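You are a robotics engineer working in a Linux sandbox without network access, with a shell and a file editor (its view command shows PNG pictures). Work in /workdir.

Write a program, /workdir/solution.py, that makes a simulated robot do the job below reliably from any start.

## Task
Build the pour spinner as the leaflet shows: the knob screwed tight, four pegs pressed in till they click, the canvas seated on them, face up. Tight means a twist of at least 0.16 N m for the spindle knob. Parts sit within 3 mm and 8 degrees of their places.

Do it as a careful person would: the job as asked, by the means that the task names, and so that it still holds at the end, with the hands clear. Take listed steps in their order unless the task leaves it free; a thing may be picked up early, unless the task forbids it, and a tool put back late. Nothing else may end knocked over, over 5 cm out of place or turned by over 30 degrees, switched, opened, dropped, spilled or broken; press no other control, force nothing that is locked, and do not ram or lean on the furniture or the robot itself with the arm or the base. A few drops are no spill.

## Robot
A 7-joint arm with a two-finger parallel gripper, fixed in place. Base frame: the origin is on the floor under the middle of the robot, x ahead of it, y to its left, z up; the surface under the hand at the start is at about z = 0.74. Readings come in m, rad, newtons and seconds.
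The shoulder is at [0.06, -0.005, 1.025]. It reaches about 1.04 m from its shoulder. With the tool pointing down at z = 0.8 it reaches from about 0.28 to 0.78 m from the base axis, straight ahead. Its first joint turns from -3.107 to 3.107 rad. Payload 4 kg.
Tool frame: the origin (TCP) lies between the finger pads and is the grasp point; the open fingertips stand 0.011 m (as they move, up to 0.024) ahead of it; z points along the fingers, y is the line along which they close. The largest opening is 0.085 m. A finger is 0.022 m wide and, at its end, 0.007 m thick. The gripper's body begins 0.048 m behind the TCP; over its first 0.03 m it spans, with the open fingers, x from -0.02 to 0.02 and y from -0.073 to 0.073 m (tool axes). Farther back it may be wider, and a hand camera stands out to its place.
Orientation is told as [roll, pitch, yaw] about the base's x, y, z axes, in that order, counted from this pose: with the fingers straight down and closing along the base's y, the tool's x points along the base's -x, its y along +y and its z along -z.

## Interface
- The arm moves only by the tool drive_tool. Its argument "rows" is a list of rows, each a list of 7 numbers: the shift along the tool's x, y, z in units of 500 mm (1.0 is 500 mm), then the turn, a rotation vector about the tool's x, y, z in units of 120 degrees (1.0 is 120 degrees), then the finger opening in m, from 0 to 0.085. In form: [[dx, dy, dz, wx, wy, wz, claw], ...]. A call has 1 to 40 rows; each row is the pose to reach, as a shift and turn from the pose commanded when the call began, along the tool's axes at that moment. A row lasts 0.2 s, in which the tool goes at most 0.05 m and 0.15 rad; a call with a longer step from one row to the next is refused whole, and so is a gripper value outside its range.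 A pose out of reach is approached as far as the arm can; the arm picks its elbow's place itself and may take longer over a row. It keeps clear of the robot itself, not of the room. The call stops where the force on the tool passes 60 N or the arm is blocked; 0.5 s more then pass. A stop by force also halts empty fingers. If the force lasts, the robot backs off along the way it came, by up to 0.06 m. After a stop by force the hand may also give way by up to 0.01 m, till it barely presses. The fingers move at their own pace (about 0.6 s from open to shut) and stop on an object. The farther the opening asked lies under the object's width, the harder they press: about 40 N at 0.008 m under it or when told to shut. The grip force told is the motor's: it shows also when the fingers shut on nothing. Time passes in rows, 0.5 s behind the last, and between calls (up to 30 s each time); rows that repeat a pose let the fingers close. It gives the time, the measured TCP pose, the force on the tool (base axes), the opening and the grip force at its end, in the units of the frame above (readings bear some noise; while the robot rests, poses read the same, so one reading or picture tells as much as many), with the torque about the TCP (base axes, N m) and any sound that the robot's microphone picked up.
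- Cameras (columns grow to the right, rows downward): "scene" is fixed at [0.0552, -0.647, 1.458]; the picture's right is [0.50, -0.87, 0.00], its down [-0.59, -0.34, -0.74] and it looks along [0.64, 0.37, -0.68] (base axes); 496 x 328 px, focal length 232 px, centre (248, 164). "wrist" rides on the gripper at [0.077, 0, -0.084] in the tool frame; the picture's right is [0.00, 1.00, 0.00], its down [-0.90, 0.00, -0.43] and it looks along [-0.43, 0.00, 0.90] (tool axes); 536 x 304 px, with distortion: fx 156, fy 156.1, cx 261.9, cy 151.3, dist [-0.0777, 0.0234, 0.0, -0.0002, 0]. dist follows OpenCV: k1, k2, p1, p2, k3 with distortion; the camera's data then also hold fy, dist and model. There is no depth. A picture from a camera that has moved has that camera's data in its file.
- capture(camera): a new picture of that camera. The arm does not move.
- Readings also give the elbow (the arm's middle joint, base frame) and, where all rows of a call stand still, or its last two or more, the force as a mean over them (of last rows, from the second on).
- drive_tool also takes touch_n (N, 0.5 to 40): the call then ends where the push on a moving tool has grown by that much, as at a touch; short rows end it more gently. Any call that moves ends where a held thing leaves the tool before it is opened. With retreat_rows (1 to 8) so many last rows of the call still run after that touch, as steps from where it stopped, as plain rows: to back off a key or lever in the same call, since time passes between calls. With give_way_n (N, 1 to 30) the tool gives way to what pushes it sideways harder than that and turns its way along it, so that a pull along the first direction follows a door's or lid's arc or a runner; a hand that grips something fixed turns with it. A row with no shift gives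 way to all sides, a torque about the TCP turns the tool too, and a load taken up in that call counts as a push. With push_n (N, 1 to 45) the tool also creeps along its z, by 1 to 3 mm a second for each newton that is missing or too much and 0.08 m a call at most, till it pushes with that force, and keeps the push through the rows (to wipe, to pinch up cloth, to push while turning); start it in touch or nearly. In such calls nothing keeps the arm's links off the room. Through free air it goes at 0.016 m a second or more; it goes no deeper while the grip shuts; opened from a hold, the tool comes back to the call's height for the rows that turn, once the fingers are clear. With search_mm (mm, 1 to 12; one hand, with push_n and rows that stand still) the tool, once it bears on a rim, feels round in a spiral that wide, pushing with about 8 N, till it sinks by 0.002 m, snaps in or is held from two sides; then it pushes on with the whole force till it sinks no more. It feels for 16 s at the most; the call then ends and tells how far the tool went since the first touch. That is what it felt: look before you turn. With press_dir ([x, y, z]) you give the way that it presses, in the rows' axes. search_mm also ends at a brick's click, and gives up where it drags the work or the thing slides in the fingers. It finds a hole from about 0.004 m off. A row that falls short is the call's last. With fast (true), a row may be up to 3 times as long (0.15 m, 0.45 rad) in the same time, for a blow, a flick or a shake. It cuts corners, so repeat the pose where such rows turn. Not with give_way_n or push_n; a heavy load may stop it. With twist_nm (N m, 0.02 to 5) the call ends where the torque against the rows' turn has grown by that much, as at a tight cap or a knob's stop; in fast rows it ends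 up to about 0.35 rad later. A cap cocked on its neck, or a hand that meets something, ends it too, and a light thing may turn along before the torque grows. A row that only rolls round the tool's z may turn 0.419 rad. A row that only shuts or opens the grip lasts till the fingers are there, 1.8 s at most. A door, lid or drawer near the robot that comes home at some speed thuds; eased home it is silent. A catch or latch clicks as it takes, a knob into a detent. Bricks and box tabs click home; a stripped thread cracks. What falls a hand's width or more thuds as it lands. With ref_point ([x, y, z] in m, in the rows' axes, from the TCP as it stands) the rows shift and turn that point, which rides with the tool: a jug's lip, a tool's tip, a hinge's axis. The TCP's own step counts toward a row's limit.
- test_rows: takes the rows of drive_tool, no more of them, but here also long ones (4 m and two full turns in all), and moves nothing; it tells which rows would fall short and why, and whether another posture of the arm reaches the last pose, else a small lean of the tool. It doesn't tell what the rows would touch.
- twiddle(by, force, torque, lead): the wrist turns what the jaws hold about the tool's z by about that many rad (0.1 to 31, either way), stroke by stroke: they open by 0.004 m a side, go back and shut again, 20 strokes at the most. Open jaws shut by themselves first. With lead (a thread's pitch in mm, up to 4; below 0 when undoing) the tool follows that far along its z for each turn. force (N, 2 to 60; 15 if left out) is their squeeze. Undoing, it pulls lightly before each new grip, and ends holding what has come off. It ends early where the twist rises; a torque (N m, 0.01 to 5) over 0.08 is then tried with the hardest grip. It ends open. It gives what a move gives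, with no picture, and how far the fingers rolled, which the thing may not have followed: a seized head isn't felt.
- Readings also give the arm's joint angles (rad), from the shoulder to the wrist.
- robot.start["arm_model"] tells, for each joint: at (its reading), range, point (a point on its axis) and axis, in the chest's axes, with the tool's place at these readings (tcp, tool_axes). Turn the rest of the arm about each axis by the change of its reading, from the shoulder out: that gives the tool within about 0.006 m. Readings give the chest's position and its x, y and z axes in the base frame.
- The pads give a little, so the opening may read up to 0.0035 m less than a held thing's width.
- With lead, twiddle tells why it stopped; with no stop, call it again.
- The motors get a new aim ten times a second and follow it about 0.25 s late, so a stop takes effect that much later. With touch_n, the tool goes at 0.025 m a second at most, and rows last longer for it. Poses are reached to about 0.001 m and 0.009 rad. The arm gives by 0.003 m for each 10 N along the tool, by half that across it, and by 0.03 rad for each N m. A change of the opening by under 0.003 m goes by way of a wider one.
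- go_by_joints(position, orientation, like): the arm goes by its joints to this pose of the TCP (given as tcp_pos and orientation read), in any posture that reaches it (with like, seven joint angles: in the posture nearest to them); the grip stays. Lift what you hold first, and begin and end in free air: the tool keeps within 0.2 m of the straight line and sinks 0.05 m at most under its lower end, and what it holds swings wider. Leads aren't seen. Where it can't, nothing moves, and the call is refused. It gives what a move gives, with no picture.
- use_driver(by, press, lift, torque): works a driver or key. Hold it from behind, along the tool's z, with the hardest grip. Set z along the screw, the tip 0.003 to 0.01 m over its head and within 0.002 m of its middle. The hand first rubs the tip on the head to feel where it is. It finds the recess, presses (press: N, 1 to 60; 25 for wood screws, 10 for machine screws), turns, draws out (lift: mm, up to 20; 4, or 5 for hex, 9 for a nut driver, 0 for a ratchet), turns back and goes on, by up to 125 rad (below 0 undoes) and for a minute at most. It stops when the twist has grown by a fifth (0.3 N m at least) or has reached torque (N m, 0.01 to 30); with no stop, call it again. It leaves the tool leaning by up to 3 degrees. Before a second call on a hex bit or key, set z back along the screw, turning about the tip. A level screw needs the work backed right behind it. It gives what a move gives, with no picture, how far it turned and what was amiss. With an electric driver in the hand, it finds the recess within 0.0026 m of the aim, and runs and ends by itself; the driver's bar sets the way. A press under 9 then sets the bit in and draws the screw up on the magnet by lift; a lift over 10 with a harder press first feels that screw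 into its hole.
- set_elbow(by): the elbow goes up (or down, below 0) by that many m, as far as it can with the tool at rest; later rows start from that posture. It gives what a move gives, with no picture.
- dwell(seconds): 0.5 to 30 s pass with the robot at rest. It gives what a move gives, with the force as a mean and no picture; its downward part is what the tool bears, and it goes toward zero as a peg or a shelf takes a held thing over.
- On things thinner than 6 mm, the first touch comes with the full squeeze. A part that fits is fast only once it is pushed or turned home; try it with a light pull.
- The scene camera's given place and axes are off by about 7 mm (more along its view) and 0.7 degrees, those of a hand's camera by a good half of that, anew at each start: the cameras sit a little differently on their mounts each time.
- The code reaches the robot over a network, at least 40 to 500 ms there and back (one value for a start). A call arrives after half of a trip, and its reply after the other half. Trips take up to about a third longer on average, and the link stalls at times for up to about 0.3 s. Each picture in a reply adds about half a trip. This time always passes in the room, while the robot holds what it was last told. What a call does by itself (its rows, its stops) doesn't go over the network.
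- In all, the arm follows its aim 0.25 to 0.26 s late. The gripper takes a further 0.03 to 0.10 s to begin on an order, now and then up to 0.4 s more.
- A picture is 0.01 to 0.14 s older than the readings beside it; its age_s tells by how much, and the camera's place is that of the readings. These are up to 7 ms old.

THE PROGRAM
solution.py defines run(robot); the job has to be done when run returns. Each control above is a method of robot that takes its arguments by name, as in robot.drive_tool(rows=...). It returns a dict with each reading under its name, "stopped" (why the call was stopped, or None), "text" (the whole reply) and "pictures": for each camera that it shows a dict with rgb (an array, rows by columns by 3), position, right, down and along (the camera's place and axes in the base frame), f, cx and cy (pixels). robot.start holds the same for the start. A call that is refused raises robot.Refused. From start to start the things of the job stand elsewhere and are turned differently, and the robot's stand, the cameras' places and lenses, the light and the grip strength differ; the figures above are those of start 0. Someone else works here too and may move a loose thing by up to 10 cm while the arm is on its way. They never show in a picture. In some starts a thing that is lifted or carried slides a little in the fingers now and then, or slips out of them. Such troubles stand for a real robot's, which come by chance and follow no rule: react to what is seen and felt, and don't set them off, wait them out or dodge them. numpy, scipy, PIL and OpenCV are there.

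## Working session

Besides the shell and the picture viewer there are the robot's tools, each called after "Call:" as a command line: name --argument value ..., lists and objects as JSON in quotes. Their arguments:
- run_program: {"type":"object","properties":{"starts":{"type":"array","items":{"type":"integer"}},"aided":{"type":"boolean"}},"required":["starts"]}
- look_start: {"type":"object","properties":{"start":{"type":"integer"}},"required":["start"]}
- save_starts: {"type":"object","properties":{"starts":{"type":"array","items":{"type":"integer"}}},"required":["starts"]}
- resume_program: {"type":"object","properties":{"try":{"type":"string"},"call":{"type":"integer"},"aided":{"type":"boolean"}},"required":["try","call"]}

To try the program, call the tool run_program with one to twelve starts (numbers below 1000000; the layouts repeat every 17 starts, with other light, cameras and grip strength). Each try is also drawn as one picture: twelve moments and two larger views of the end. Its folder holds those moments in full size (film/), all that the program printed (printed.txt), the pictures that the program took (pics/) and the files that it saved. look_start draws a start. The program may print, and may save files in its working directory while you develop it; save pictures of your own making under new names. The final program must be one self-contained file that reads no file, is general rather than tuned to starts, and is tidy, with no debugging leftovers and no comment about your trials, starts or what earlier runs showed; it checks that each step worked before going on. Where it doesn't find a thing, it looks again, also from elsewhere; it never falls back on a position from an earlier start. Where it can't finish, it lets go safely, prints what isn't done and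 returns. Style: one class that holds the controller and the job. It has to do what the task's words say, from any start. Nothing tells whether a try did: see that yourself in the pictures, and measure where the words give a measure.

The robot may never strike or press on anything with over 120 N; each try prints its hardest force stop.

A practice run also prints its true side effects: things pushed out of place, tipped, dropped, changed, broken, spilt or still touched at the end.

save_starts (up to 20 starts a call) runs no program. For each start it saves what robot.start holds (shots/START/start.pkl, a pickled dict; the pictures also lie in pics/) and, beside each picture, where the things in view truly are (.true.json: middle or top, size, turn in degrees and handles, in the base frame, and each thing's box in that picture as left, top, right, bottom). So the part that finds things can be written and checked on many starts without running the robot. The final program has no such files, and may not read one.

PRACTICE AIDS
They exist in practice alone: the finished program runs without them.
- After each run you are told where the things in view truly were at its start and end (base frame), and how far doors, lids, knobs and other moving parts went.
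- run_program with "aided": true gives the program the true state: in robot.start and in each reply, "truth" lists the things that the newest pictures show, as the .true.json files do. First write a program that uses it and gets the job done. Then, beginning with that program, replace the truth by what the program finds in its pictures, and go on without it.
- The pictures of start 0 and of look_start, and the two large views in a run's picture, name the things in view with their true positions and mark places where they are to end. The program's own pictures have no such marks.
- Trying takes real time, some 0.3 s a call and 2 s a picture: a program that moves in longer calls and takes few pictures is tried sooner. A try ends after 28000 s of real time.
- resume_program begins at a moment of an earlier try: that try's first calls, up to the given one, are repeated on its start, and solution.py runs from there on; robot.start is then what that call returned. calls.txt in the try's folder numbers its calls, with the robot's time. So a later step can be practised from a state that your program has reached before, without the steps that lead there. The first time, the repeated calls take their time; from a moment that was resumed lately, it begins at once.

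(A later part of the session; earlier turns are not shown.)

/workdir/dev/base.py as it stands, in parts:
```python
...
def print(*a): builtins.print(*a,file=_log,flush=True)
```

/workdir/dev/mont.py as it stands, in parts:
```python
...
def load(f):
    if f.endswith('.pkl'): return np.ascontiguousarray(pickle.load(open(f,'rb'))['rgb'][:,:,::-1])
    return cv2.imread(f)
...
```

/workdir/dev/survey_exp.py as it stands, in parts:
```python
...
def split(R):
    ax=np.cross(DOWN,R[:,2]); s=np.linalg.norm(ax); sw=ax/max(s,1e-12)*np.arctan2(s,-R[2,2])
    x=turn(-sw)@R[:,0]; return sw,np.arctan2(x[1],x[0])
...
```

View /workdir/runs/055_start309/film.png

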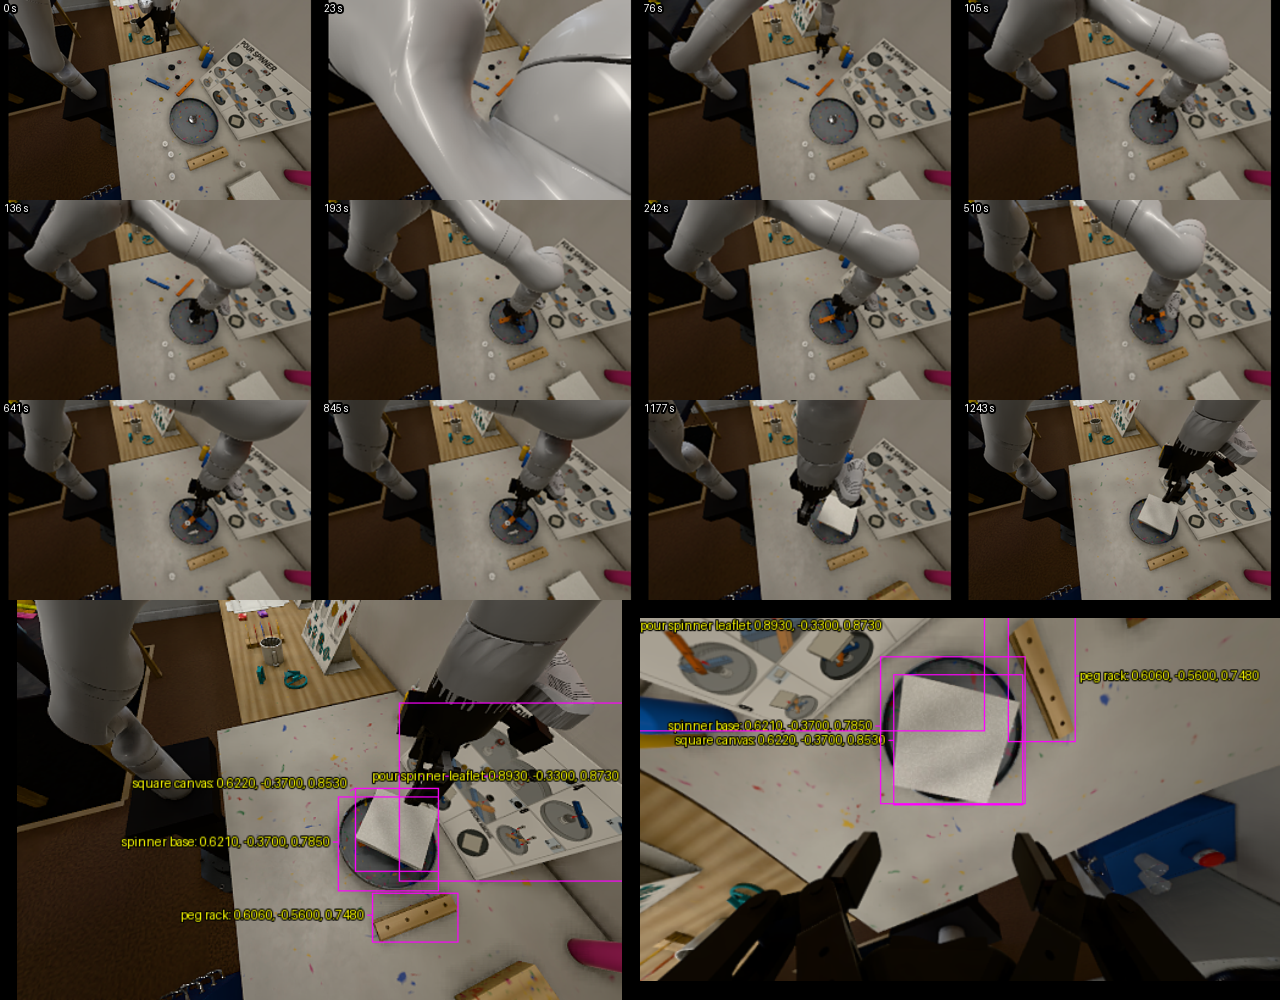

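```bash
cd /workdir; ls runs/055_start309/pics | tail -4; python - <<'E'
import glob,cv2,numpy as np
tiles=[]
for s in range(308,320):
    p=sorted(glob.glob(f'runs/055_start{s}/pics/*wrist*.png'))
    im=cv2.imread(p[-1]); im=cv2.resize(im[:230,110:420],(400,297),interpolation=cv2.INTER_CUBIC)
    im=(255*(im/255.)**0.75).astype(np.uint8)
    cv2.putText(im,str(s),(5,20),0,0.7,(0,255,0),2); tiles.append(im)
cv2.imwrite('/tmp/ends055.png',np.vstack([np.hstack(tiles[k:k+4]) for k in (0,4,8)]))
E
```

```text
575_wrist.json
575_wrist.png
595_wrist.json
595_wrist.png
```

View /tmp/ends055.png

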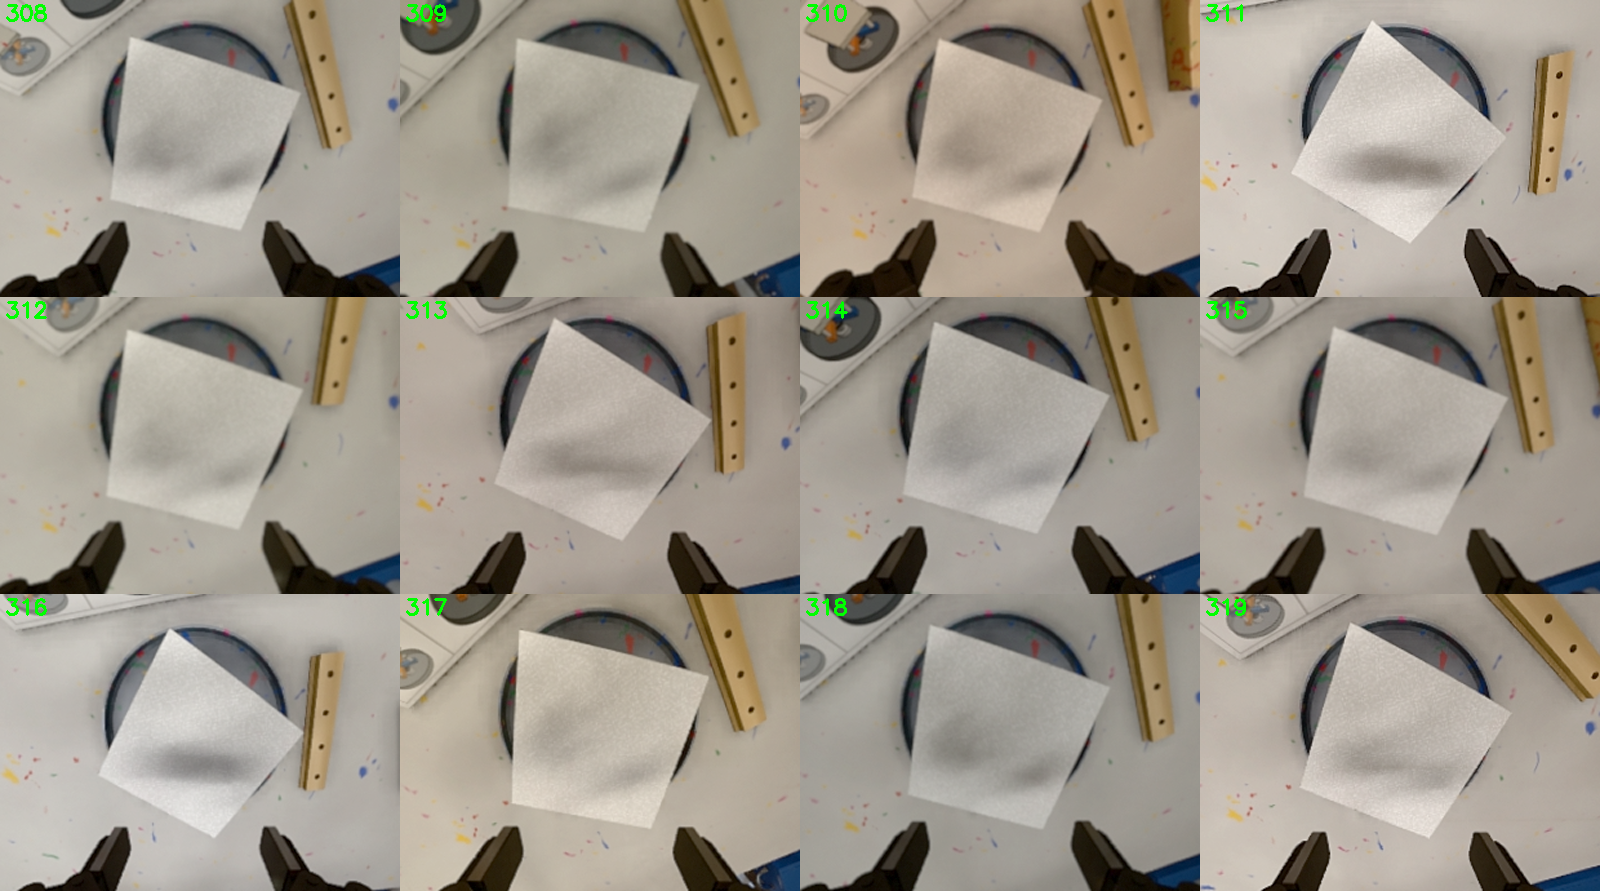

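```bash
cd /workdir; cat > dev/pegs_view.py <<'E'
import glob,cv2,json,sys,numpy as np
run=sys.argv[1]; tiles=[]
for d in sorted(glob.glob(f'runs/{run}_start*')):
    P=sorted(glob.glob(d+'/pics/*wrist.json'),key=lambda p:int(p.split('/')[-1].split('_')[0]))
    J=[json.load(open(p)) for p in P]
    end=np.array(J[-1]['position'])
    k=max(i for i,j in enumerate(J) if np.linalg.norm(np.array(j['position'])[:2]-end[:2])<0.06 and 0.02<end[2]-j['position'][2]<0.05)
    im=cv2.imread(P[k][:-4]+'png'); im=cv2.resize(im[20:190,150:380],(400,296),interpolation=cv2.INTER_CUBIC)
    im=(255*(im/255.)**0.75).astype(np.uint8); cv2.putText(im,d[-3:],(5,20),0,0.7,(0,255,0),2); tiles.append(im)
cv2.imwrite(f'/tmp/pegs{run}.png',np.vstack([np.hstack(tiles[k:k+4]) for k in (0,4,8)]))
E
python dev/pegs_view.py 055; cmp solution.py /tmp/clean_v13.py && echo same
```

```text
same
```

View /tmp/pegs055.png

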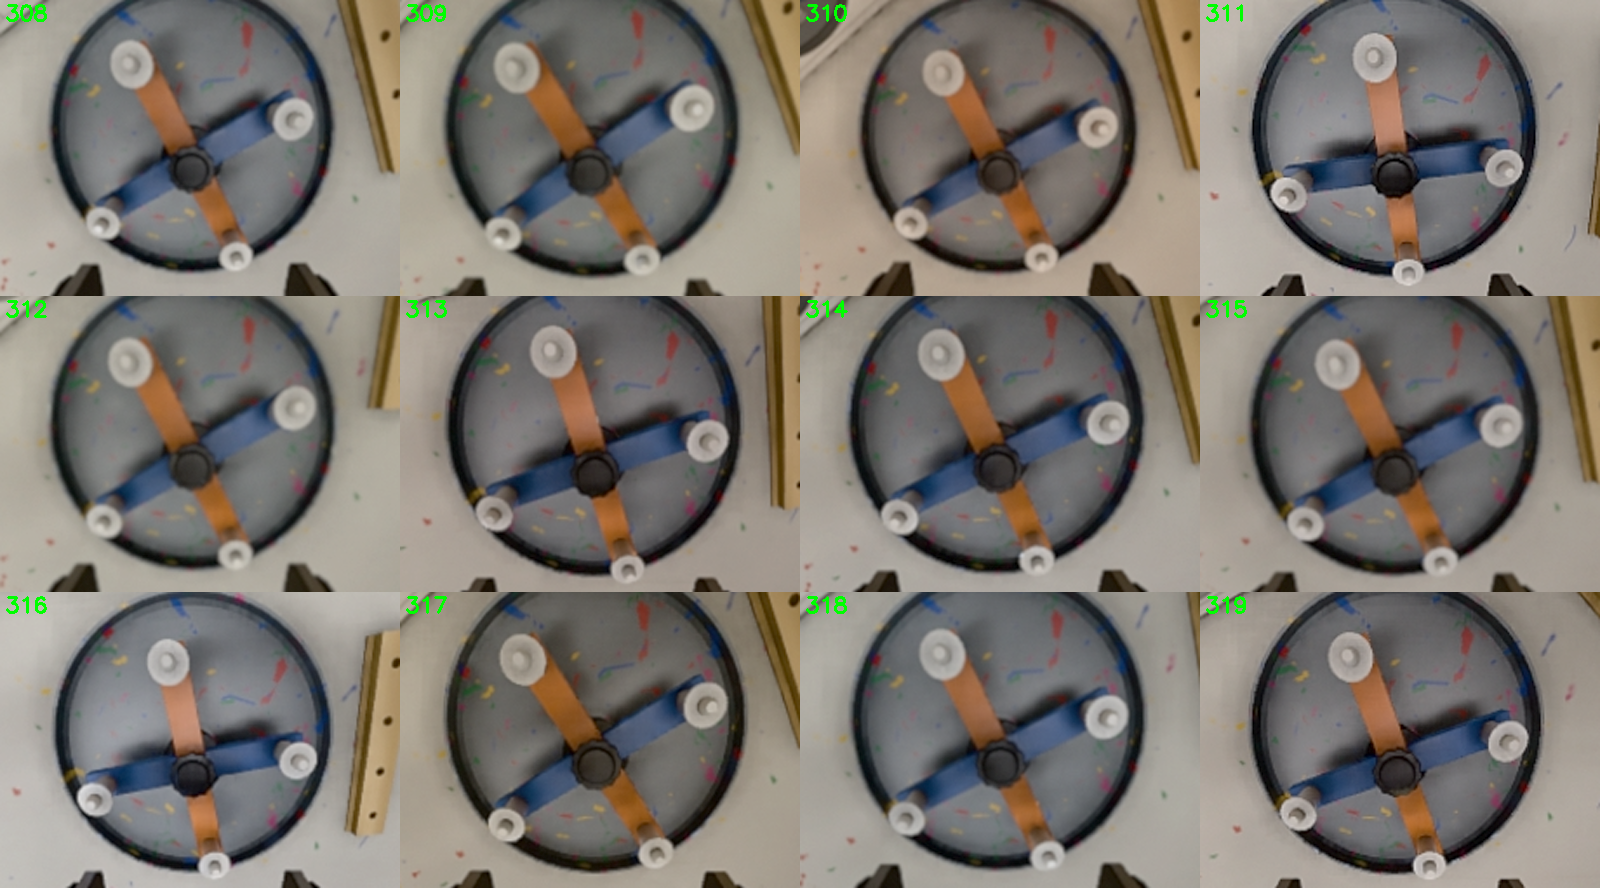

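Call:
run_program --starts '[320,321,322,323,324,325,326,327,328,329,330,331]' --aided false

```text
start 320: the program ran to its end; ended at 797 s after 342 calls; force stops 0; side effects: none; picture: runs/056_start320/film.png
truly, at the start (base frame, m): ball bearing middle [0.717, -0.108, 0.745], turned -166.0 degrees; hub disc middle [0.616, 0.045, 0.747], turned 96.0 degrees; blue spinner arm middle [0.449, 0.089, 0.747], turned 40.0 degrees; orange spinner arm middle [0.565, -0.05, 0.747], turned -25.0 degrees; square canvas middle [0.608, -0.698, 0.788], turned -116.0 degrees; canvas peg middle [0.454, -0.384, 0.767], turned 139.0 degrees; canvas peg middle [0.696, -0.547, 0.75], turned 170.0 degrees; canvas peg middle [0.485, -0.561, 0.767], turned -150.0 degrees; canvas peg middle [0.818, -0.571, 0.767], turned -133.0 degrees; spindle knob middle [0.635, -0.149, 0.749], turned -69.0 degrees; spinner base middle [0.621, -0.32, 0.785], turned -90.0 degrees; peg rack middle [0.611, -0.501, 0.748], turned -88.0 degrees
truly, at the end (base frame, m): blue spinner arm middle [0.621, -0.32, 0.802], turned -93.0 degrees; orange spinner arm middle [0.621, -0.32, 0.802], turned -4.0 degrees; square canvas middle [0.62, -0.321, 0.854], turned -139.0 degrees; spinner base middle [0.621, -0.32, 0.785], turned -90.0 degrees; peg rack middle [0.611, -0.501, 0.748], turned -88.0 degrees; pour spinner leaflet middle [0.879, -0.313, 0.873], turned -94.0 degrees
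The pour spinner is built.

start 321: the program ran to its end; ended at 698 s after 301 calls; force stops 0; side effects: none; picture: runs/056_start321/film.png
truly, at the start (base frame, m): ball bearing middle [0.622, -0.1, 0.745], turned -10.0 degrees; hub disc middle [0.435, -0.188, 0.747], turned 127.0 degrees; brass collar middle [0.622, 0.007, 0.745], turned 12.0 degrees; blue spinner arm middle [0.735, 0.153, 0.747], turned -35.0 degrees; orange spinner arm middle [0.495, 0.138, 0.747], turned 3.0 degrees; square canvas middle [0.589, -0.654, 0.788], turned -72.0 degrees; canvas peg middle [0.374, -0.378, 0.767], turned -96.0 degrees; canvas peg middle [0.74, -0.537, 0.767], turned -92.0 degrees; canvas peg middle [0.456, -0.361, 0.767], turned 177.0 degrees; canvas peg middle [0.676, -0.527, 0.767], turned 85.0 degrees; spindle knob middle [0.393, -0.053, 0.749], turned -83.0 degrees
truly, at the end (base frame, m): blue spinner arm middle [0.621, -0.27, 0.802], turned -90.0 degrees; orange spinner arm middle [0.621, -0.27, 0.802], turned 0.0 degrees; square canvas middle [0.621, -0.271, 0.854], turned -135.0 degrees; spinner base middle [0.621, -0.27, 0.785], turned -90.0 degrees; peg rack middle [0.606, -0.46, 0.748], turned -90.0 degrees; pour spinner leaflet middle [0.892, -0.261, 0.873], turned -90.0 degrees
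The pour spinner is built.

start 322: the program ran to its end; ended at 2835 s after 1891 calls; force stops 0; side effects: none; picture: runs/056_start322/film.png
truly, at the start (base frame, m): ball bearing middle [0.689, 0.08, 0.745], turned 143.0 degrees; hub disc middle [0.769, -0.018, 0.747], turned 65.0 degrees; brass collar middle [0.547, 0.107, 0.745], turned 163.0 degrees; blue spinner arm middle [0.406, 0.018, 0.747], turned -144.0 degrees; orange spinner arm middle [0.79, 0.272, 0.747], turned 174.0 degrees; square canvas middle [0.716, -0.541, 0.788], turned -107.0 degrees; canvas peg middle [0.429, -0.427, 0.767], turned -124.0 degrees; canvas peg middle [0.394, -0.295, 0.767], turned -152.0 degrees; canvas peg middle [0.503, -0.167, 0.767], turned 156.0 degrees; canvas peg middle [0.485, -0.281, 0.767], turned -166.0 degrees; spindle knob middle [0.553, 0.022, 0.749], turned -95.0 degrees; peg rack middle [0.656, -0.41, 0.748], turned -90.0 degrees; spinner base middle [0.671, -0.22, 0.785], turned -90.0 degrees; canvas rest middle [0.716, -0.541, 0.76], turned -107.0 degrees
truly, at the end (base frame, m): hub disc middle [0.671, -0.22, 0.788], turned 51.0 degrees; brass collar middle [0.547, 0.107, 0.745], turned 163.0 degrees; blue spinner arm middle [0.671, -0.22, 0.802], turned 90.0 degrees; orange spinner arm middle [0.79, 0.272, 0.747], turned 174.0 degrees; square canvas middle [0.716, -0.541, 0.788], turned -107.0 degrees; canvas peg middle [0.429, -0.427, 0.767], turned -124.0 degrees; canvas peg middle [0.394, -0.295, 0.767], turned -152.0 degrees; canvas peg middle [0.503, -0.167, 0.767], turned 156.0 degrees; canvas peg middle [0.485, -0.281, 0.767], turned -166.0 degrees; spindle knob middle [0.553, 0.022, 0.749], turned -95.0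 degrees; peg rack middle [0.656, -0.41, 0.748], turned -90.0 degrees; canvas rest middle [0.716, -0.541, 0.76], turned -107.0 degrees
the orange arm could not be taken up; trying again
the orange arm could not be taken up; trying again
the orange arm could not be taken up; trying again
the orange arm could not be taken up; trying again
Stopped: the orange arm could not be taken up
Not fitted: orange arm, collar, knob, peg 1, peg 2, peg 3, peg 4, canvas

start 323: the program ran to its end; ended at 731 s after 309 calls; force stops 0; side effects: none; picture: runs/056_start323/film.png
truly, at the start (base frame, m): ball bearing middle [0.501, 0.108, 0.745], turned -154.0 degrees; hub disc middle [0.684, -0.111, 0.747], turned -69.0 degrees; brass collar middle [0.331, -0.234, 0.745], turned 91.0 degrees; blue spinner arm middle [0.771, 0.033, 0.747], turned -102.0 degrees; orange spinner arm middle [0.519, -0.042, 0.747], turned 103.0 degrees; square canvas middle [0.719, -0.624, 0.788], turned -89.0 degrees; canvas peg middle [0.486, -0.575, 0.767], turned -162.0 degrees; canvas peg middle [0.371, -0.54, 0.75], turned 111.0 degrees; canvas peg middle [0.388, -0.355, 0.767], turned 135.0 degrees; canvas peg middle [0.451, -0.349, 0.767], turned -141.0 degrees; spindle knob middle [0.654, 0.019, 0.749], turned 99.0 degrees; spinner base middle [0.621, -0.32, 0.785], turned -90.0 degrees; peg rack middle [0.475, -0.498, 0.748], turned -91.0 degrees; pour spinner leaflet middle [0.874, -0.291, 0.873], turned -91.0 degrees
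truly, at the end (base frame, m): blue spinner arm middle [0.621, -0.32, 0.802], turned 90.0 degrees; orange spinner arm middle [0.621, -0.32, 0.802], turned -179.0 degrees; square canvas middle [0.621, -0.32, 0.854], turned -45.0 degrees; spinner base middle [0.621, -0.32, 0.785], turned -90.0 degrees; pour spinner leaflet middle [0.874, -0.291, 0.873], turned -91.0 degrees; peg rack middle [0.475, -0.498, 0.748], turned -91.0 degrees; canvas rest middle [0.719, -0.624, 0.76], turned -89.0 degrees
The pour spinner is built.

start 324: the program ran to its end; ended at 848 s after 375 calls; force stops 0; side effects: none; picture: runs/056_start324/film.png
truly, at the start (base frame, m): ball bearing middle [0.474, -0.147, 0.745], turned -57.0 degrees; hub disc middle [0.348, -0.086, 0.747], turned 93.0 degrees; brass collar middle [0.657, -0.133, 0.745], turned -20.0 degrees; blue spinner arm middle [0.611, -0.191, 0.747], turned -1.0 degrees; orange spinner arm middle [0.641, -0.011, 0.747], turned 80.0 degrees; square canvas middle [0.672, -0.743, 0.788], turned -97.0 degrees; canvas peg middle [0.393, -0.524, 0.767], turned 2.0 degrees; canvas peg middle [0.696, -0.623, 0.767], turned -118.0 degrees; canvas peg middle [0.338, -0.574, 0.767], turned -3.0 degrees; canvas peg middle [0.362, -0.431, 0.767], turned -117.0 degrees; spindle knob middle [0.717, -0.037, 0.749], turned 9.0 degrees; spinner base middle [0.621, -0.37, 0.785], turned -90.0 degrees
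truly, at the end (base frame, m): blue spinner arm middle [0.621, -0.371, 0.802], turned -89.0 degrees; orange spinner arm middle [0.621, -0.37, 0.802], turned 0.0 degrees; square canvas middle [0.621, -0.372, 0.853], turned -134.0 degrees; spinner base middle [0.621, -0.37, 0.785], turned -90.0 degrees; pour spinner leaflet middle [0.869, -0.402, 0.873], turned -90.0 degrees; peg rack middle [0.606, -0.56, 0.748], turned -90.0 degrees
The pour spinner is built.

start 325: the program ran to its end; ended at 1166 s after 565 calls; force stops 0; side effects: none; picture: runs/056_start325/film.png
truly, at the start (base frame, m): ball bearing middle [0.65, -0.036, 0.745], turned -69.0 degrees; hub disc middle [0.49, -0.119, 0.747], turned 169.0 degrees; blue spinner arm middle [0.626, -0.121, 0.747], turned 24.0 degrees; orange spinner arm middle [0.709, 0.178, 0.747], turned -119.0 degrees; square canvas middle [0.596, -0.685, 0.788], turned -103.0 degrees; canvas peg middle [0.715, -0.558, 0.767], turned -69.0 degrees; canvas peg middle [0.438, -0.473, 0.767], turned 22.0 degrees; canvas peg middle [0.431, -0.289, 0.767], turned -28.0 degrees; spindle knob middle [0.5, -0.032, 0.749], turned 26.0 degrees
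truly, at the end (base frame, m): blue spinner arm middle [0.671, -0.32, 0.802], turned -90.0 degrees; orange spinner arm middle [0.671, -0.32, 0.802], turned -180.0 degrees; square canvas middle [0.672, -0.32, 0.853], turned -135.0 degrees; spinner base middle [0.671, -0.32, 0.785], turned -90.0 degrees; peg rack middle [0.656, -0.51, 0.748], turned -90.0 degrees; pour spinner leaflet middle [0.938, -0.333, 0.873], turned -90.0 degrees
the peg 4 slipped out of the fingers; trying again
the peg 4 did not go into its hole; trying again
The pour spinner is built.

start 326: the program ran to its end; ended at 663 s after 307 calls; force stops 0; side effects: none; picture: runs/056_start326/film.png
truly, at the start (base frame, m): ball bearing middle [0.738, 0.089, 0.745], turned -31.0 degrees; hub disc middle [0.659, 0.054, 0.747], turned -111.0 degrees; brass collar middle [0.497, -0.188, 0.745], turned 148.0 degrees; blue spinner arm middle [0.511, -0.061, 0.747], turned -47.0 degrees; orange spinner arm middle [0.68, -0.151, 0.747], turned -150.0 degrees; square canvas middle [0.693, -0.736, 0.788], turned -88.0 degrees; canvas peg middle [0.443, -0.493, 0.767], turned -70.0 degrees; canvas peg middle [0.432, -0.444, 0.767], turned 71.0 degrees; canvas peg middle [0.419, -0.569, 0.767], turned 69.0 degrees; canvas peg middle [0.721, -0.62, 0.767], turned 159.0 degrees; spindle knob middle [0.662, -0.054, 0.749], turned -112.0 degrees; spinner base middle [0.621, -0.37, 0.785], turned -90.0 degrees
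truly, at the end (base frame, m): blue spinner arm middle [0.621, -0.371, 0.802], turned -90.0 degrees; orange spinner arm middle [0.621, -0.371, 0.802], turned 178.0 degrees; square canvas middle [0.622, -0.369, 0.854], turned -136.0 degrees; spinner base middle [0.621, -0.37, 0.785], turned -90.0 degrees; peg rack middle [0.606, -0.56, 0.748], turned -90.0 degrees; pour spinner leaflet middle [0.893, -0.33, 0.873], turned -91.0 degrees
the peg 3 slipped out of the fingers; trying again
The pour spinner is built.

start 327: the program ran to its end; ended at 570 s after 265 calls; force stops 0; side effects: none; picture: runs/056_start327/film.png
truly, at the start (base frame, m): ball bearing middle [0.84, 0.095, 0.745], turned -86.0 degrees; hub disc middle [0.653, -0.128, 0.747], turned -88.0 degrees; brass collar middle [0.575, 0.015, 0.745], turned -152.0 degrees; blue spinner arm middle [0.612, -0.048, 0.747], turned 169.0 degrees; orange spinner arm middle [0.426, -0.119, 0.747], turned 63.0 degrees; square canvas middle [0.636, -0.603, 0.788], turned -94.0 degrees; canvas peg middle [0.421, -0.517, 0.767], turned 179.0 degrees; canvas peg middle [0.398, -0.288, 0.767], turned -52.0 degrees; canvas peg middle [0.365, -0.414, 0.767], turned -97.0 degrees; canvas peg middle [0.598, -0.483, 0.767], turned -55.0 degrees; spindle knob middle [0.744, 0.07, 0.749], turned 11.0 degrees
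truly, at the end (base frame, m): blue spinner arm middle [0.621, -0.32, 0.802], turned 93.0 degrees; orange spinner arm middle [0.621, -0.32, 0.802], turned 3.0 degrees; square canvas middle [0.62, -0.321, 0.854], turned -131.0 degrees; spinner base middle [0.621, -0.32, 0.785], turned -90.0 degrees; pour spinner leaflet middle [0.873, -0.26, 0.873], turned -87.0 degrees; peg rack middle [0.606, -0.51, 0.748], turned -90.0 degrees; canvas rest middle [0.636, -0.603, 0.76], turned -94.0 degrees
The pour spinner is built.

start 328: the program ran to its end; ended at 768 s after 313 calls; force stops 0; side effects: none; picture: runs/056_start328/film.png
truly, at the start (base frame, m): ball bearing middle [0.593, 0.428, 0.745], turned 144.0 degrees; hub disc middle [0.685, 0.263, 0.747], turned -155.0 degrees; brass collar middle [0.367, 0.07, 0.745], turned 21.0 degrees; blue spinner arm middle [0.62, 0.119, 0.747], turned -7.0 degrees; orange spinner arm middle [0.5, 0.288, 0.747], turned 14.0 degrees; square canvas middle [0.743, -0.432, 0.788], turned -76.0 degrees; canvas peg middle [0.649, -0.251, 0.75], turned 151.0 degrees; canvas peg middle [0.55, -0.372, 0.767], turned -34.0 degrees; canvas peg middle [0.761, -0.242, 0.767], turned -59.0 degrees; canvas peg middle [0.425, -0.102, 0.767], turned -39.0 degrees; spindle knob middle [0.425, 0.128, 0.749], turned -161.0 degrees; spinner base middle [0.621, -0.07, 0.785], turned -90.0 degrees
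truly, at the end (base frame, m): blue spinner arm middle [0.621, -0.07, 0.802], turned -89.0 degrees; orange spinner arm middle [0.621, -0.07, 0.802], turned 0.0 degrees; square canvas middle [0.621, -0.069, 0.854], turned -135.0 degrees; spinner base middle [0.621, -0.07, 0.785], turned -90.0 degrees; pour spinner leaflet middle [0.895, -0.06, 0.873], turned -91.0 degrees; peg rack middle [0.6, -0.3, 0.748], turned -86.0 degrees
The pour spinner is built.

start 329: the program ran to its end; ended at 977 s after 479 calls; force stops 0; side effects: none; picture: runs/056_start329/film.png
truly, at the start (base frame, m): ball bearing middle [0.768, -0.074, 0.745], turned -6.0 degrees; hub disc middle [0.769, 0.061, 0.747], turned -68.0 degrees; blue spinner arm middle [0.653, -0.069, 0.747], turned 70.0 degrees; orange spinner arm middle [0.41, -0.253, 0.747], turned 142.0 degrees; square canvas middle [0.61, -0.654, 0.788], turned -89.0 degrees; canvas peg middle [0.571, -0.493, 0.767], turned -89.0 degrees; canvas peg middle [0.49, -0.402, 0.767], turned -164.0 degrees; canvas peg middle [0.465, -0.504, 0.767], turned 69.0 degrees; canvas peg middle [0.674, -0.482, 0.75], turned 26.0 degrees; spindle knob middle [0.566, -0.003, 0.749], turned 25.0 degrees
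truly, at the end (base frame, m): blue spinner arm middle [0.671, -0.32, 0.802], turned -91.0 degrees; orange spinner arm middle [0.671, -0.32, 0.802], turned -180.0 degrees; square canvas middle [0.67, -0.32, 0.854], turned -135.0 degrees; spinner base middle [0.671, -0.32, 0.785], turned -90.0 degrees; pour spinner leaflet middle [0.938, -0.413, 0.873], turned -89.0 degrees; peg rack middle [0.708, -0.547, 0.748], turned -113.0 degrees
the canvas is not down in the middle of the pegs; trying again
the canvas is not down in the middle of the pegs; trying again
The pour spinner is built.

start 330: the program ran to its end; ended at 625 s after 286 calls; force stops 0; side effects: none; picture: runs/056_start330/film.png
truly, at the start (base frame, m): ball bearing middle [0.891, 0.057, 0.745], turned -1.0 degrees; hub disc middle [0.443, 0.219, 0.747], turned -23.0 degrees; brass collar middle [0.539, 0.002, 0.745], turned 11.0 degrees; blue spinner arm middle [0.344, 0.122, 0.747], turned -107.0 degrees; orange spinner arm middle [0.552, 0.092, 0.747], turned -27.0 degrees; square canvas middle [0.639, -0.496, 0.788], turned -74.0 degrees; canvas peg middle [0.42, -0.295, 0.767], turned 78.0 degrees; canvas peg middle [0.438, -0.196, 0.767], turned -10.0 degrees; canvas peg middle [0.428, -0.241, 0.767], turned 1.0 degrees; canvas peg middle [0.377, -0.249, 0.767], turned 109.0 degrees; spindle knob middle [0.63, 0.292, 0.749], turned 32.0 degrees
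truly, at the end (base frame, m): blue spinner arm middle [0.621, -0.17, 0.802], turned 88.0 degrees; orange spinner arm middle [0.621, -0.17, 0.802], turned -3.0 degrees; square canvas middle [0.622, -0.169, 0.854], turned -138.0 degrees; spinner base middle [0.621, -0.17, 0.785], turned -90.0 degrees; peg rack middle [0.606, -0.36, 0.748], turned -90.0 degrees; pour spinner leaflet middle [0.87, -0.276, 0.873], turned -91.0 degrees; canvas rest middle [0.639, -0.496, 0.76], turned -74.0 degrees
The pour spinner is built.

start 331: the program ran to its end; ended at 651 s after 257 calls; force stops 0; side effects: none; picture: runs/056_start331/film.png
truly, at the start (base frame, m): ball bearing middle [0.427, -0.212, 0.745], turned 37.0 degrees; hub disc middle [0.712, 0.097, 0.747], turned 175.0 degrees; brass collar middle [0.629, 0.062, 0.745], turned -35.0 degrees; blue spinner arm middle [0.498, 0.085, 0.747], turned -23.0 degrees; orange spinner arm middle [0.463, -0.056, 0.747], turned -38.0 degrees; square canvas middle [0.636, -0.703, 0.788], turned -86.0 degrees; canvas peg middle [0.449, -0.486, 0.767], turned -115.0 degrees; canvas peg middle [0.545, -0.582, 0.767], turned 103.0 degrees; canvas peg middle [0.369, -0.288, 0.767], turned -104.0 degrees; spindle knob middle [0.712, -0.003, 0.749], turned -10.0 degrees
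truly, at the end (base frame, m): blue spinner arm middle [0.621, -0.32, 0.802], turned -90.0 degrees; orange spinner arm middle [0.621, -0.32, 0.802], turned 1.0 degrees; square canvas middle [0.621, -0.32, 0.854], turned -133.0 degrees; spinner base middle [0.621, -0.32, 0.785], turned -90.0 degrees; pour spinner leaflet middle [0.881, -0.257, 0.873], turned -90.0 degrees; peg rack middle [0.606, -0.51, 0.748], turned -90.0 degrees
The pour spinner is built.
```

```bash
cd /workdir; ls runs/056_start322/pics | wc -l; cat runs/056_start322/pics/$(ls runs/056_start322/pics | grep wrist.json | sed -n 3p) | tr -d ' \n' | cut -c1-700; echo; grep -n "def make_view" -A32 src/c_views.py; python - <<'E'
import glob,json,numpy as np
P=sorted(glob.glob('runs/056_start322/pics/*wrist.json'),key=lambda p:int(p.split('/')[-1].split('_')[0]))
for i,p in enumerate(P[:70]):
    j=json.load(open(p)); pos=np.array(j['position']); a=np.array(j['along']); d=np.array(j['down'])
    z=0.9*a-0.43*d; x=-0.43*a-0.9*d; tcp=pos-0.077*x+0.084*z
    print(i,p.split('/')[-1][:4],tcp.round(3),z.round(2))
E
```

```text
1792
{"position":[0.6525,-0.1444,1.0156],"right":[-0.8911,-0.3623,0.2732],"down":[-0.1877,0.8425,0.5049],"along":[-0.4131,0.3987,-0.8188],"f":156.0,"cx":261.9,"cy":151.3,"fy":156.1,"dist":[-0.0777,0.0234,0.0,-0.0002,0],"model":"radial","age_s":0.084}

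4:def make_view(picture, tool, width):
5-    """A picture from the hand's camera, with the tool's pose and opening at the time."""
6-    u, _, vt = np.linalg.svd(np.array([picture[k] for k in ("right", "down", "along")]).T)
7-    rgb = picture["rgb"].astype(np.float32)
8-    view = Record(rgb=rgb, tool=tool, width=width, known=[], told=frame(picture["position"], u @ vt),
9-                  focal=np.array([picture["f"], picture.get("fy", picture["f"])]),
10-                  centre=np.array([picture["cx"], picture["cy"]]),
11-                  dist=np.array(picture.get("dist", np.zeros(5)), float))
12-    return mounted(view, np.eye(4))
13-
14-
15-def mounted(view, mount):
16-    """Puts the camera where the mount's correction says, and masks the fingers."""
17-    view.camera = view.told @ mount
18-    view.eye = view.camera[:3, 3]
19-    rows, columns = view.rgb.shape[:2]
20-    view.clear = np.zeros((rows, columns), np.float32)
21-    view.clear[3:int(0.87 * rows) - 1, 3:-3] = 1
22-    view.clear *= beside_pieces(view, [carry(view.tool, piece) for piece in hand_pieces(view.width)], 1)
23-    return view
24-
25-
26-def beside_pieces(view, pieces, margin):
27-    """A mask of the picture that is 0 on these convex pieces and on a margin of pixels round them."""
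28-    mask = np.ones(view.clear.shape, np.uint8)
29-    for piece in pieces:
30-        pixels = np.clip(project(view, piece), -2000, 2000)
31-        cv2.fillConvexPoly(mask, cv2.convexHull(np.round(pixels).astype(np.int32)), 0)
32-    return cv2.erode(mask, np.ones((2 * margin + 1,) * 2, np.uint8))
33-
34-
35-def blanked(view, height):
36-    """The picture without those of its known things that rise above a height."""
0 000_ [ 0.43  -0.331  0.992] [-0. -0. -1.]
1 002_ [ 0.55  -0.004  0.949] [-0.    0.3  -0.95]
2 005_ [ 0.601 -0.073  0.943] [-0.29 -0.   -0.95]
3 007_ [0.432 0.155 0.963] [ 0.   -0.01 -1.  ]
4 009_ [0.632 0.157 0.972] [ 0.51  0.   -0.85]
5 012_ [ 0.631 -0.072  0.972] [ 0.48 -0.   -0.87]
6 014_ [ 0.432 -0.104  0.961] [ 0.  0. -1.]
7 016_ [ 0.572 -0.242  0.953] [-0.   -0.25 -0.97]
8 019_ [ 0.431 -0.342  0.96 ] [ 0.01 -0.   -1.  ]
9 021_ [ 0.609 -0.342  0.972] [ 0.43 -0.   -0.9 ]
10 023_ [ 0.59  -0.495  0.973] [ 0.42 -0.23 -0.88]
11 026_ [ 0.413 -0.511  0.963] [ 0.   -0.1  -0.99]
12 030_ [0.688 0.079 0.827] [-0.  0. -1.]
13 040_ [ 0.671 -0.219  0.871] [ 0. -0. -1.]
14 049_ [ 0.64  -0.212  0.856] [-0. -0. -1.]
15 052_ [ 0.76  -0.018  0.827] [ 0.14  0.   -0.99]
16 062_ [ 0.667 -0.222  0.87 ] [ 0.14 -0.04 -0.99]
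17 073_ [ 0.642 -0.211  0.868] [ 0.  0. -1.]
18 076_ [0.391 0.011 0.832] [-0.12 -0.08 -0.99]
19 085_ [ 0.672 -0.192  0.873] [-0.01  0.13 -0.99]
20 096_ [ 0.641 -0.21   0.882] [ 0.01  0.   -1.  ]
21 098_ [0.734 0.25  0.935] [ 0.14  0.04 -0.99]
22 101_ [0.729 0.221 0.93 ] [ 0.28  0.11 -0.95]
23 103_ [0.707 0.241 0.925] [ 0.28  0.11 -0.95]
24 105_ [0.731 0.222 0.929] [ 0.28  0.11 -0.95]
25 108_ [0.707 0.241 0.925] [ 0.27  0.1  -0.95]
26 110_ [0.731 0.221 0.929] [ 0.28  0.1  -0.95]
27 112_ [0.708 0.242 0.924] [ 0.28  0.1  -0.95]
28 115_ [0.731 0.222 0.929] [ 0.27  0.1  -0.95]
29 117_ [0.707 0.241 0.925] [ 0.28  0.1  -0.95]
30 119_ [0.731 0.221 0.929] [ 0.28  0.11 -0.95]
31 122_ [0.707 0.241 0.926] [ 0.28  0.1  -0.95]
32 124_ [0.73  0.222 0.929] [ 0.28  0.1  -0.95]
33 126_ [0.706 0.241 0.924] [ 0.28  0.1  -0.95]
34 129_ [0.73  0.222 0.928] [ 0.28  0.11 -0.95]
35 131_ [0.733 0.251 0.935] [ 0.14  0.05 -0.99]
36 133_ [0.73  0.222 0.929] [ 0.28  0.1  -0.95]
37 136_ [0.712 0.272 0.929] [ 0.27  0.1  -0.95]
38 138_ [0.707 0.241 0.925] [ 0.28  0.1  -0.95]
39 140_ [0.731 0.222 0.929] [ 0.28  0.1  -0.95]
40 143_ [0.713 0.272 0.93 ] [ 0.28  0.1  -0.95]
41 145_ [0.706 0.241 0.924] [ 0.28  0.1  -0.95]
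42 147_ [0.731 0.222 0.929] [ 0.27  0.1  -0.95]
43 150_ [0.712 0.272 0.929] [ 0.28  0.1  -0.95]
44 152_ [ 0.569 -0.004  0.952] [-0.    0.29 -0.95]
45 154_ [ 0.62  -0.07   0.942] [-0.3  -0.   -0.95]
46 156_ [0.45  0.158 0.964] [ 0. -0. -1.]
47 159_ [0.649 0.16  0.972] [ 0.52 -0.   -0.85]
48 161_ [ 0.649 -0.072  0.97 ] [ 0.48  0.   -0.87]
49 163_ [ 0.45  -0.102  0.963] [-0. -0. -1.]
50 165_ [ 0.59  -0.24   0.952] [-0.   -0.25 -0.97]
51 167_ [ 0.45  -0.341  0.964] [-0. -0. -1.]
52 170_ [ 0.629 -0.342  0.974] [ 0.43  0.   -0.9 ]
53 172_ [ 0.611 -0.491  0.974] [ 0.42 -0.23 -0.87]
54 174_ [ 0.429 -0.509  0.962] [ 0.   -0.1  -0.99]
55 177_ [0.708 0.242 0.925] [ 0.27  0.1  -0.95]
56 180_ [0.73  0.22  0.927] [ 0.28  0.1  -0.95]
57 182_ [0.711 0.272 0.93 ] [ 0.28  0.1  -0.95]
58 184_ [ 0.571 -0.001  0.952] [ 0.01  0.3  -0.95]
59 186_ [ 0.623 -0.07   0.941] [-0.29 -0.   -0.95]
60 189_ [0.451 0.158 0.962] [ 0. -0. -1.]
61 191_ [0.649 0.159 0.971] [ 0.52 -0.   -0.85]
62 193_ [ 0.652 -0.07   0.971] [ 0.48  0.   -0.87]
63 195_ [ 0.452 -0.1    0.96 ] [-0.  0. -1.]
64 197_ [ 0.59  -0.241  0.953] [ 0.   -0.25 -0.97]
65 199_ [ 0.451 -0.34   0.963] [ 0.    0.01 -1.  ]
66 202_ [ 0.632 -0.341  0.972] [ 0.43 -0.   -0.9 ]
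67 204_ [ 0.611 -0.491  0.972] [ 0.42 -0.23 -0.87]
68 206_ [ 0.43  -0.51   0.962] [ 0.   -0.11 -0.99]
69 209_ [0.706 0.24  0.925] [ 0.28  0.1  -0.95]
```

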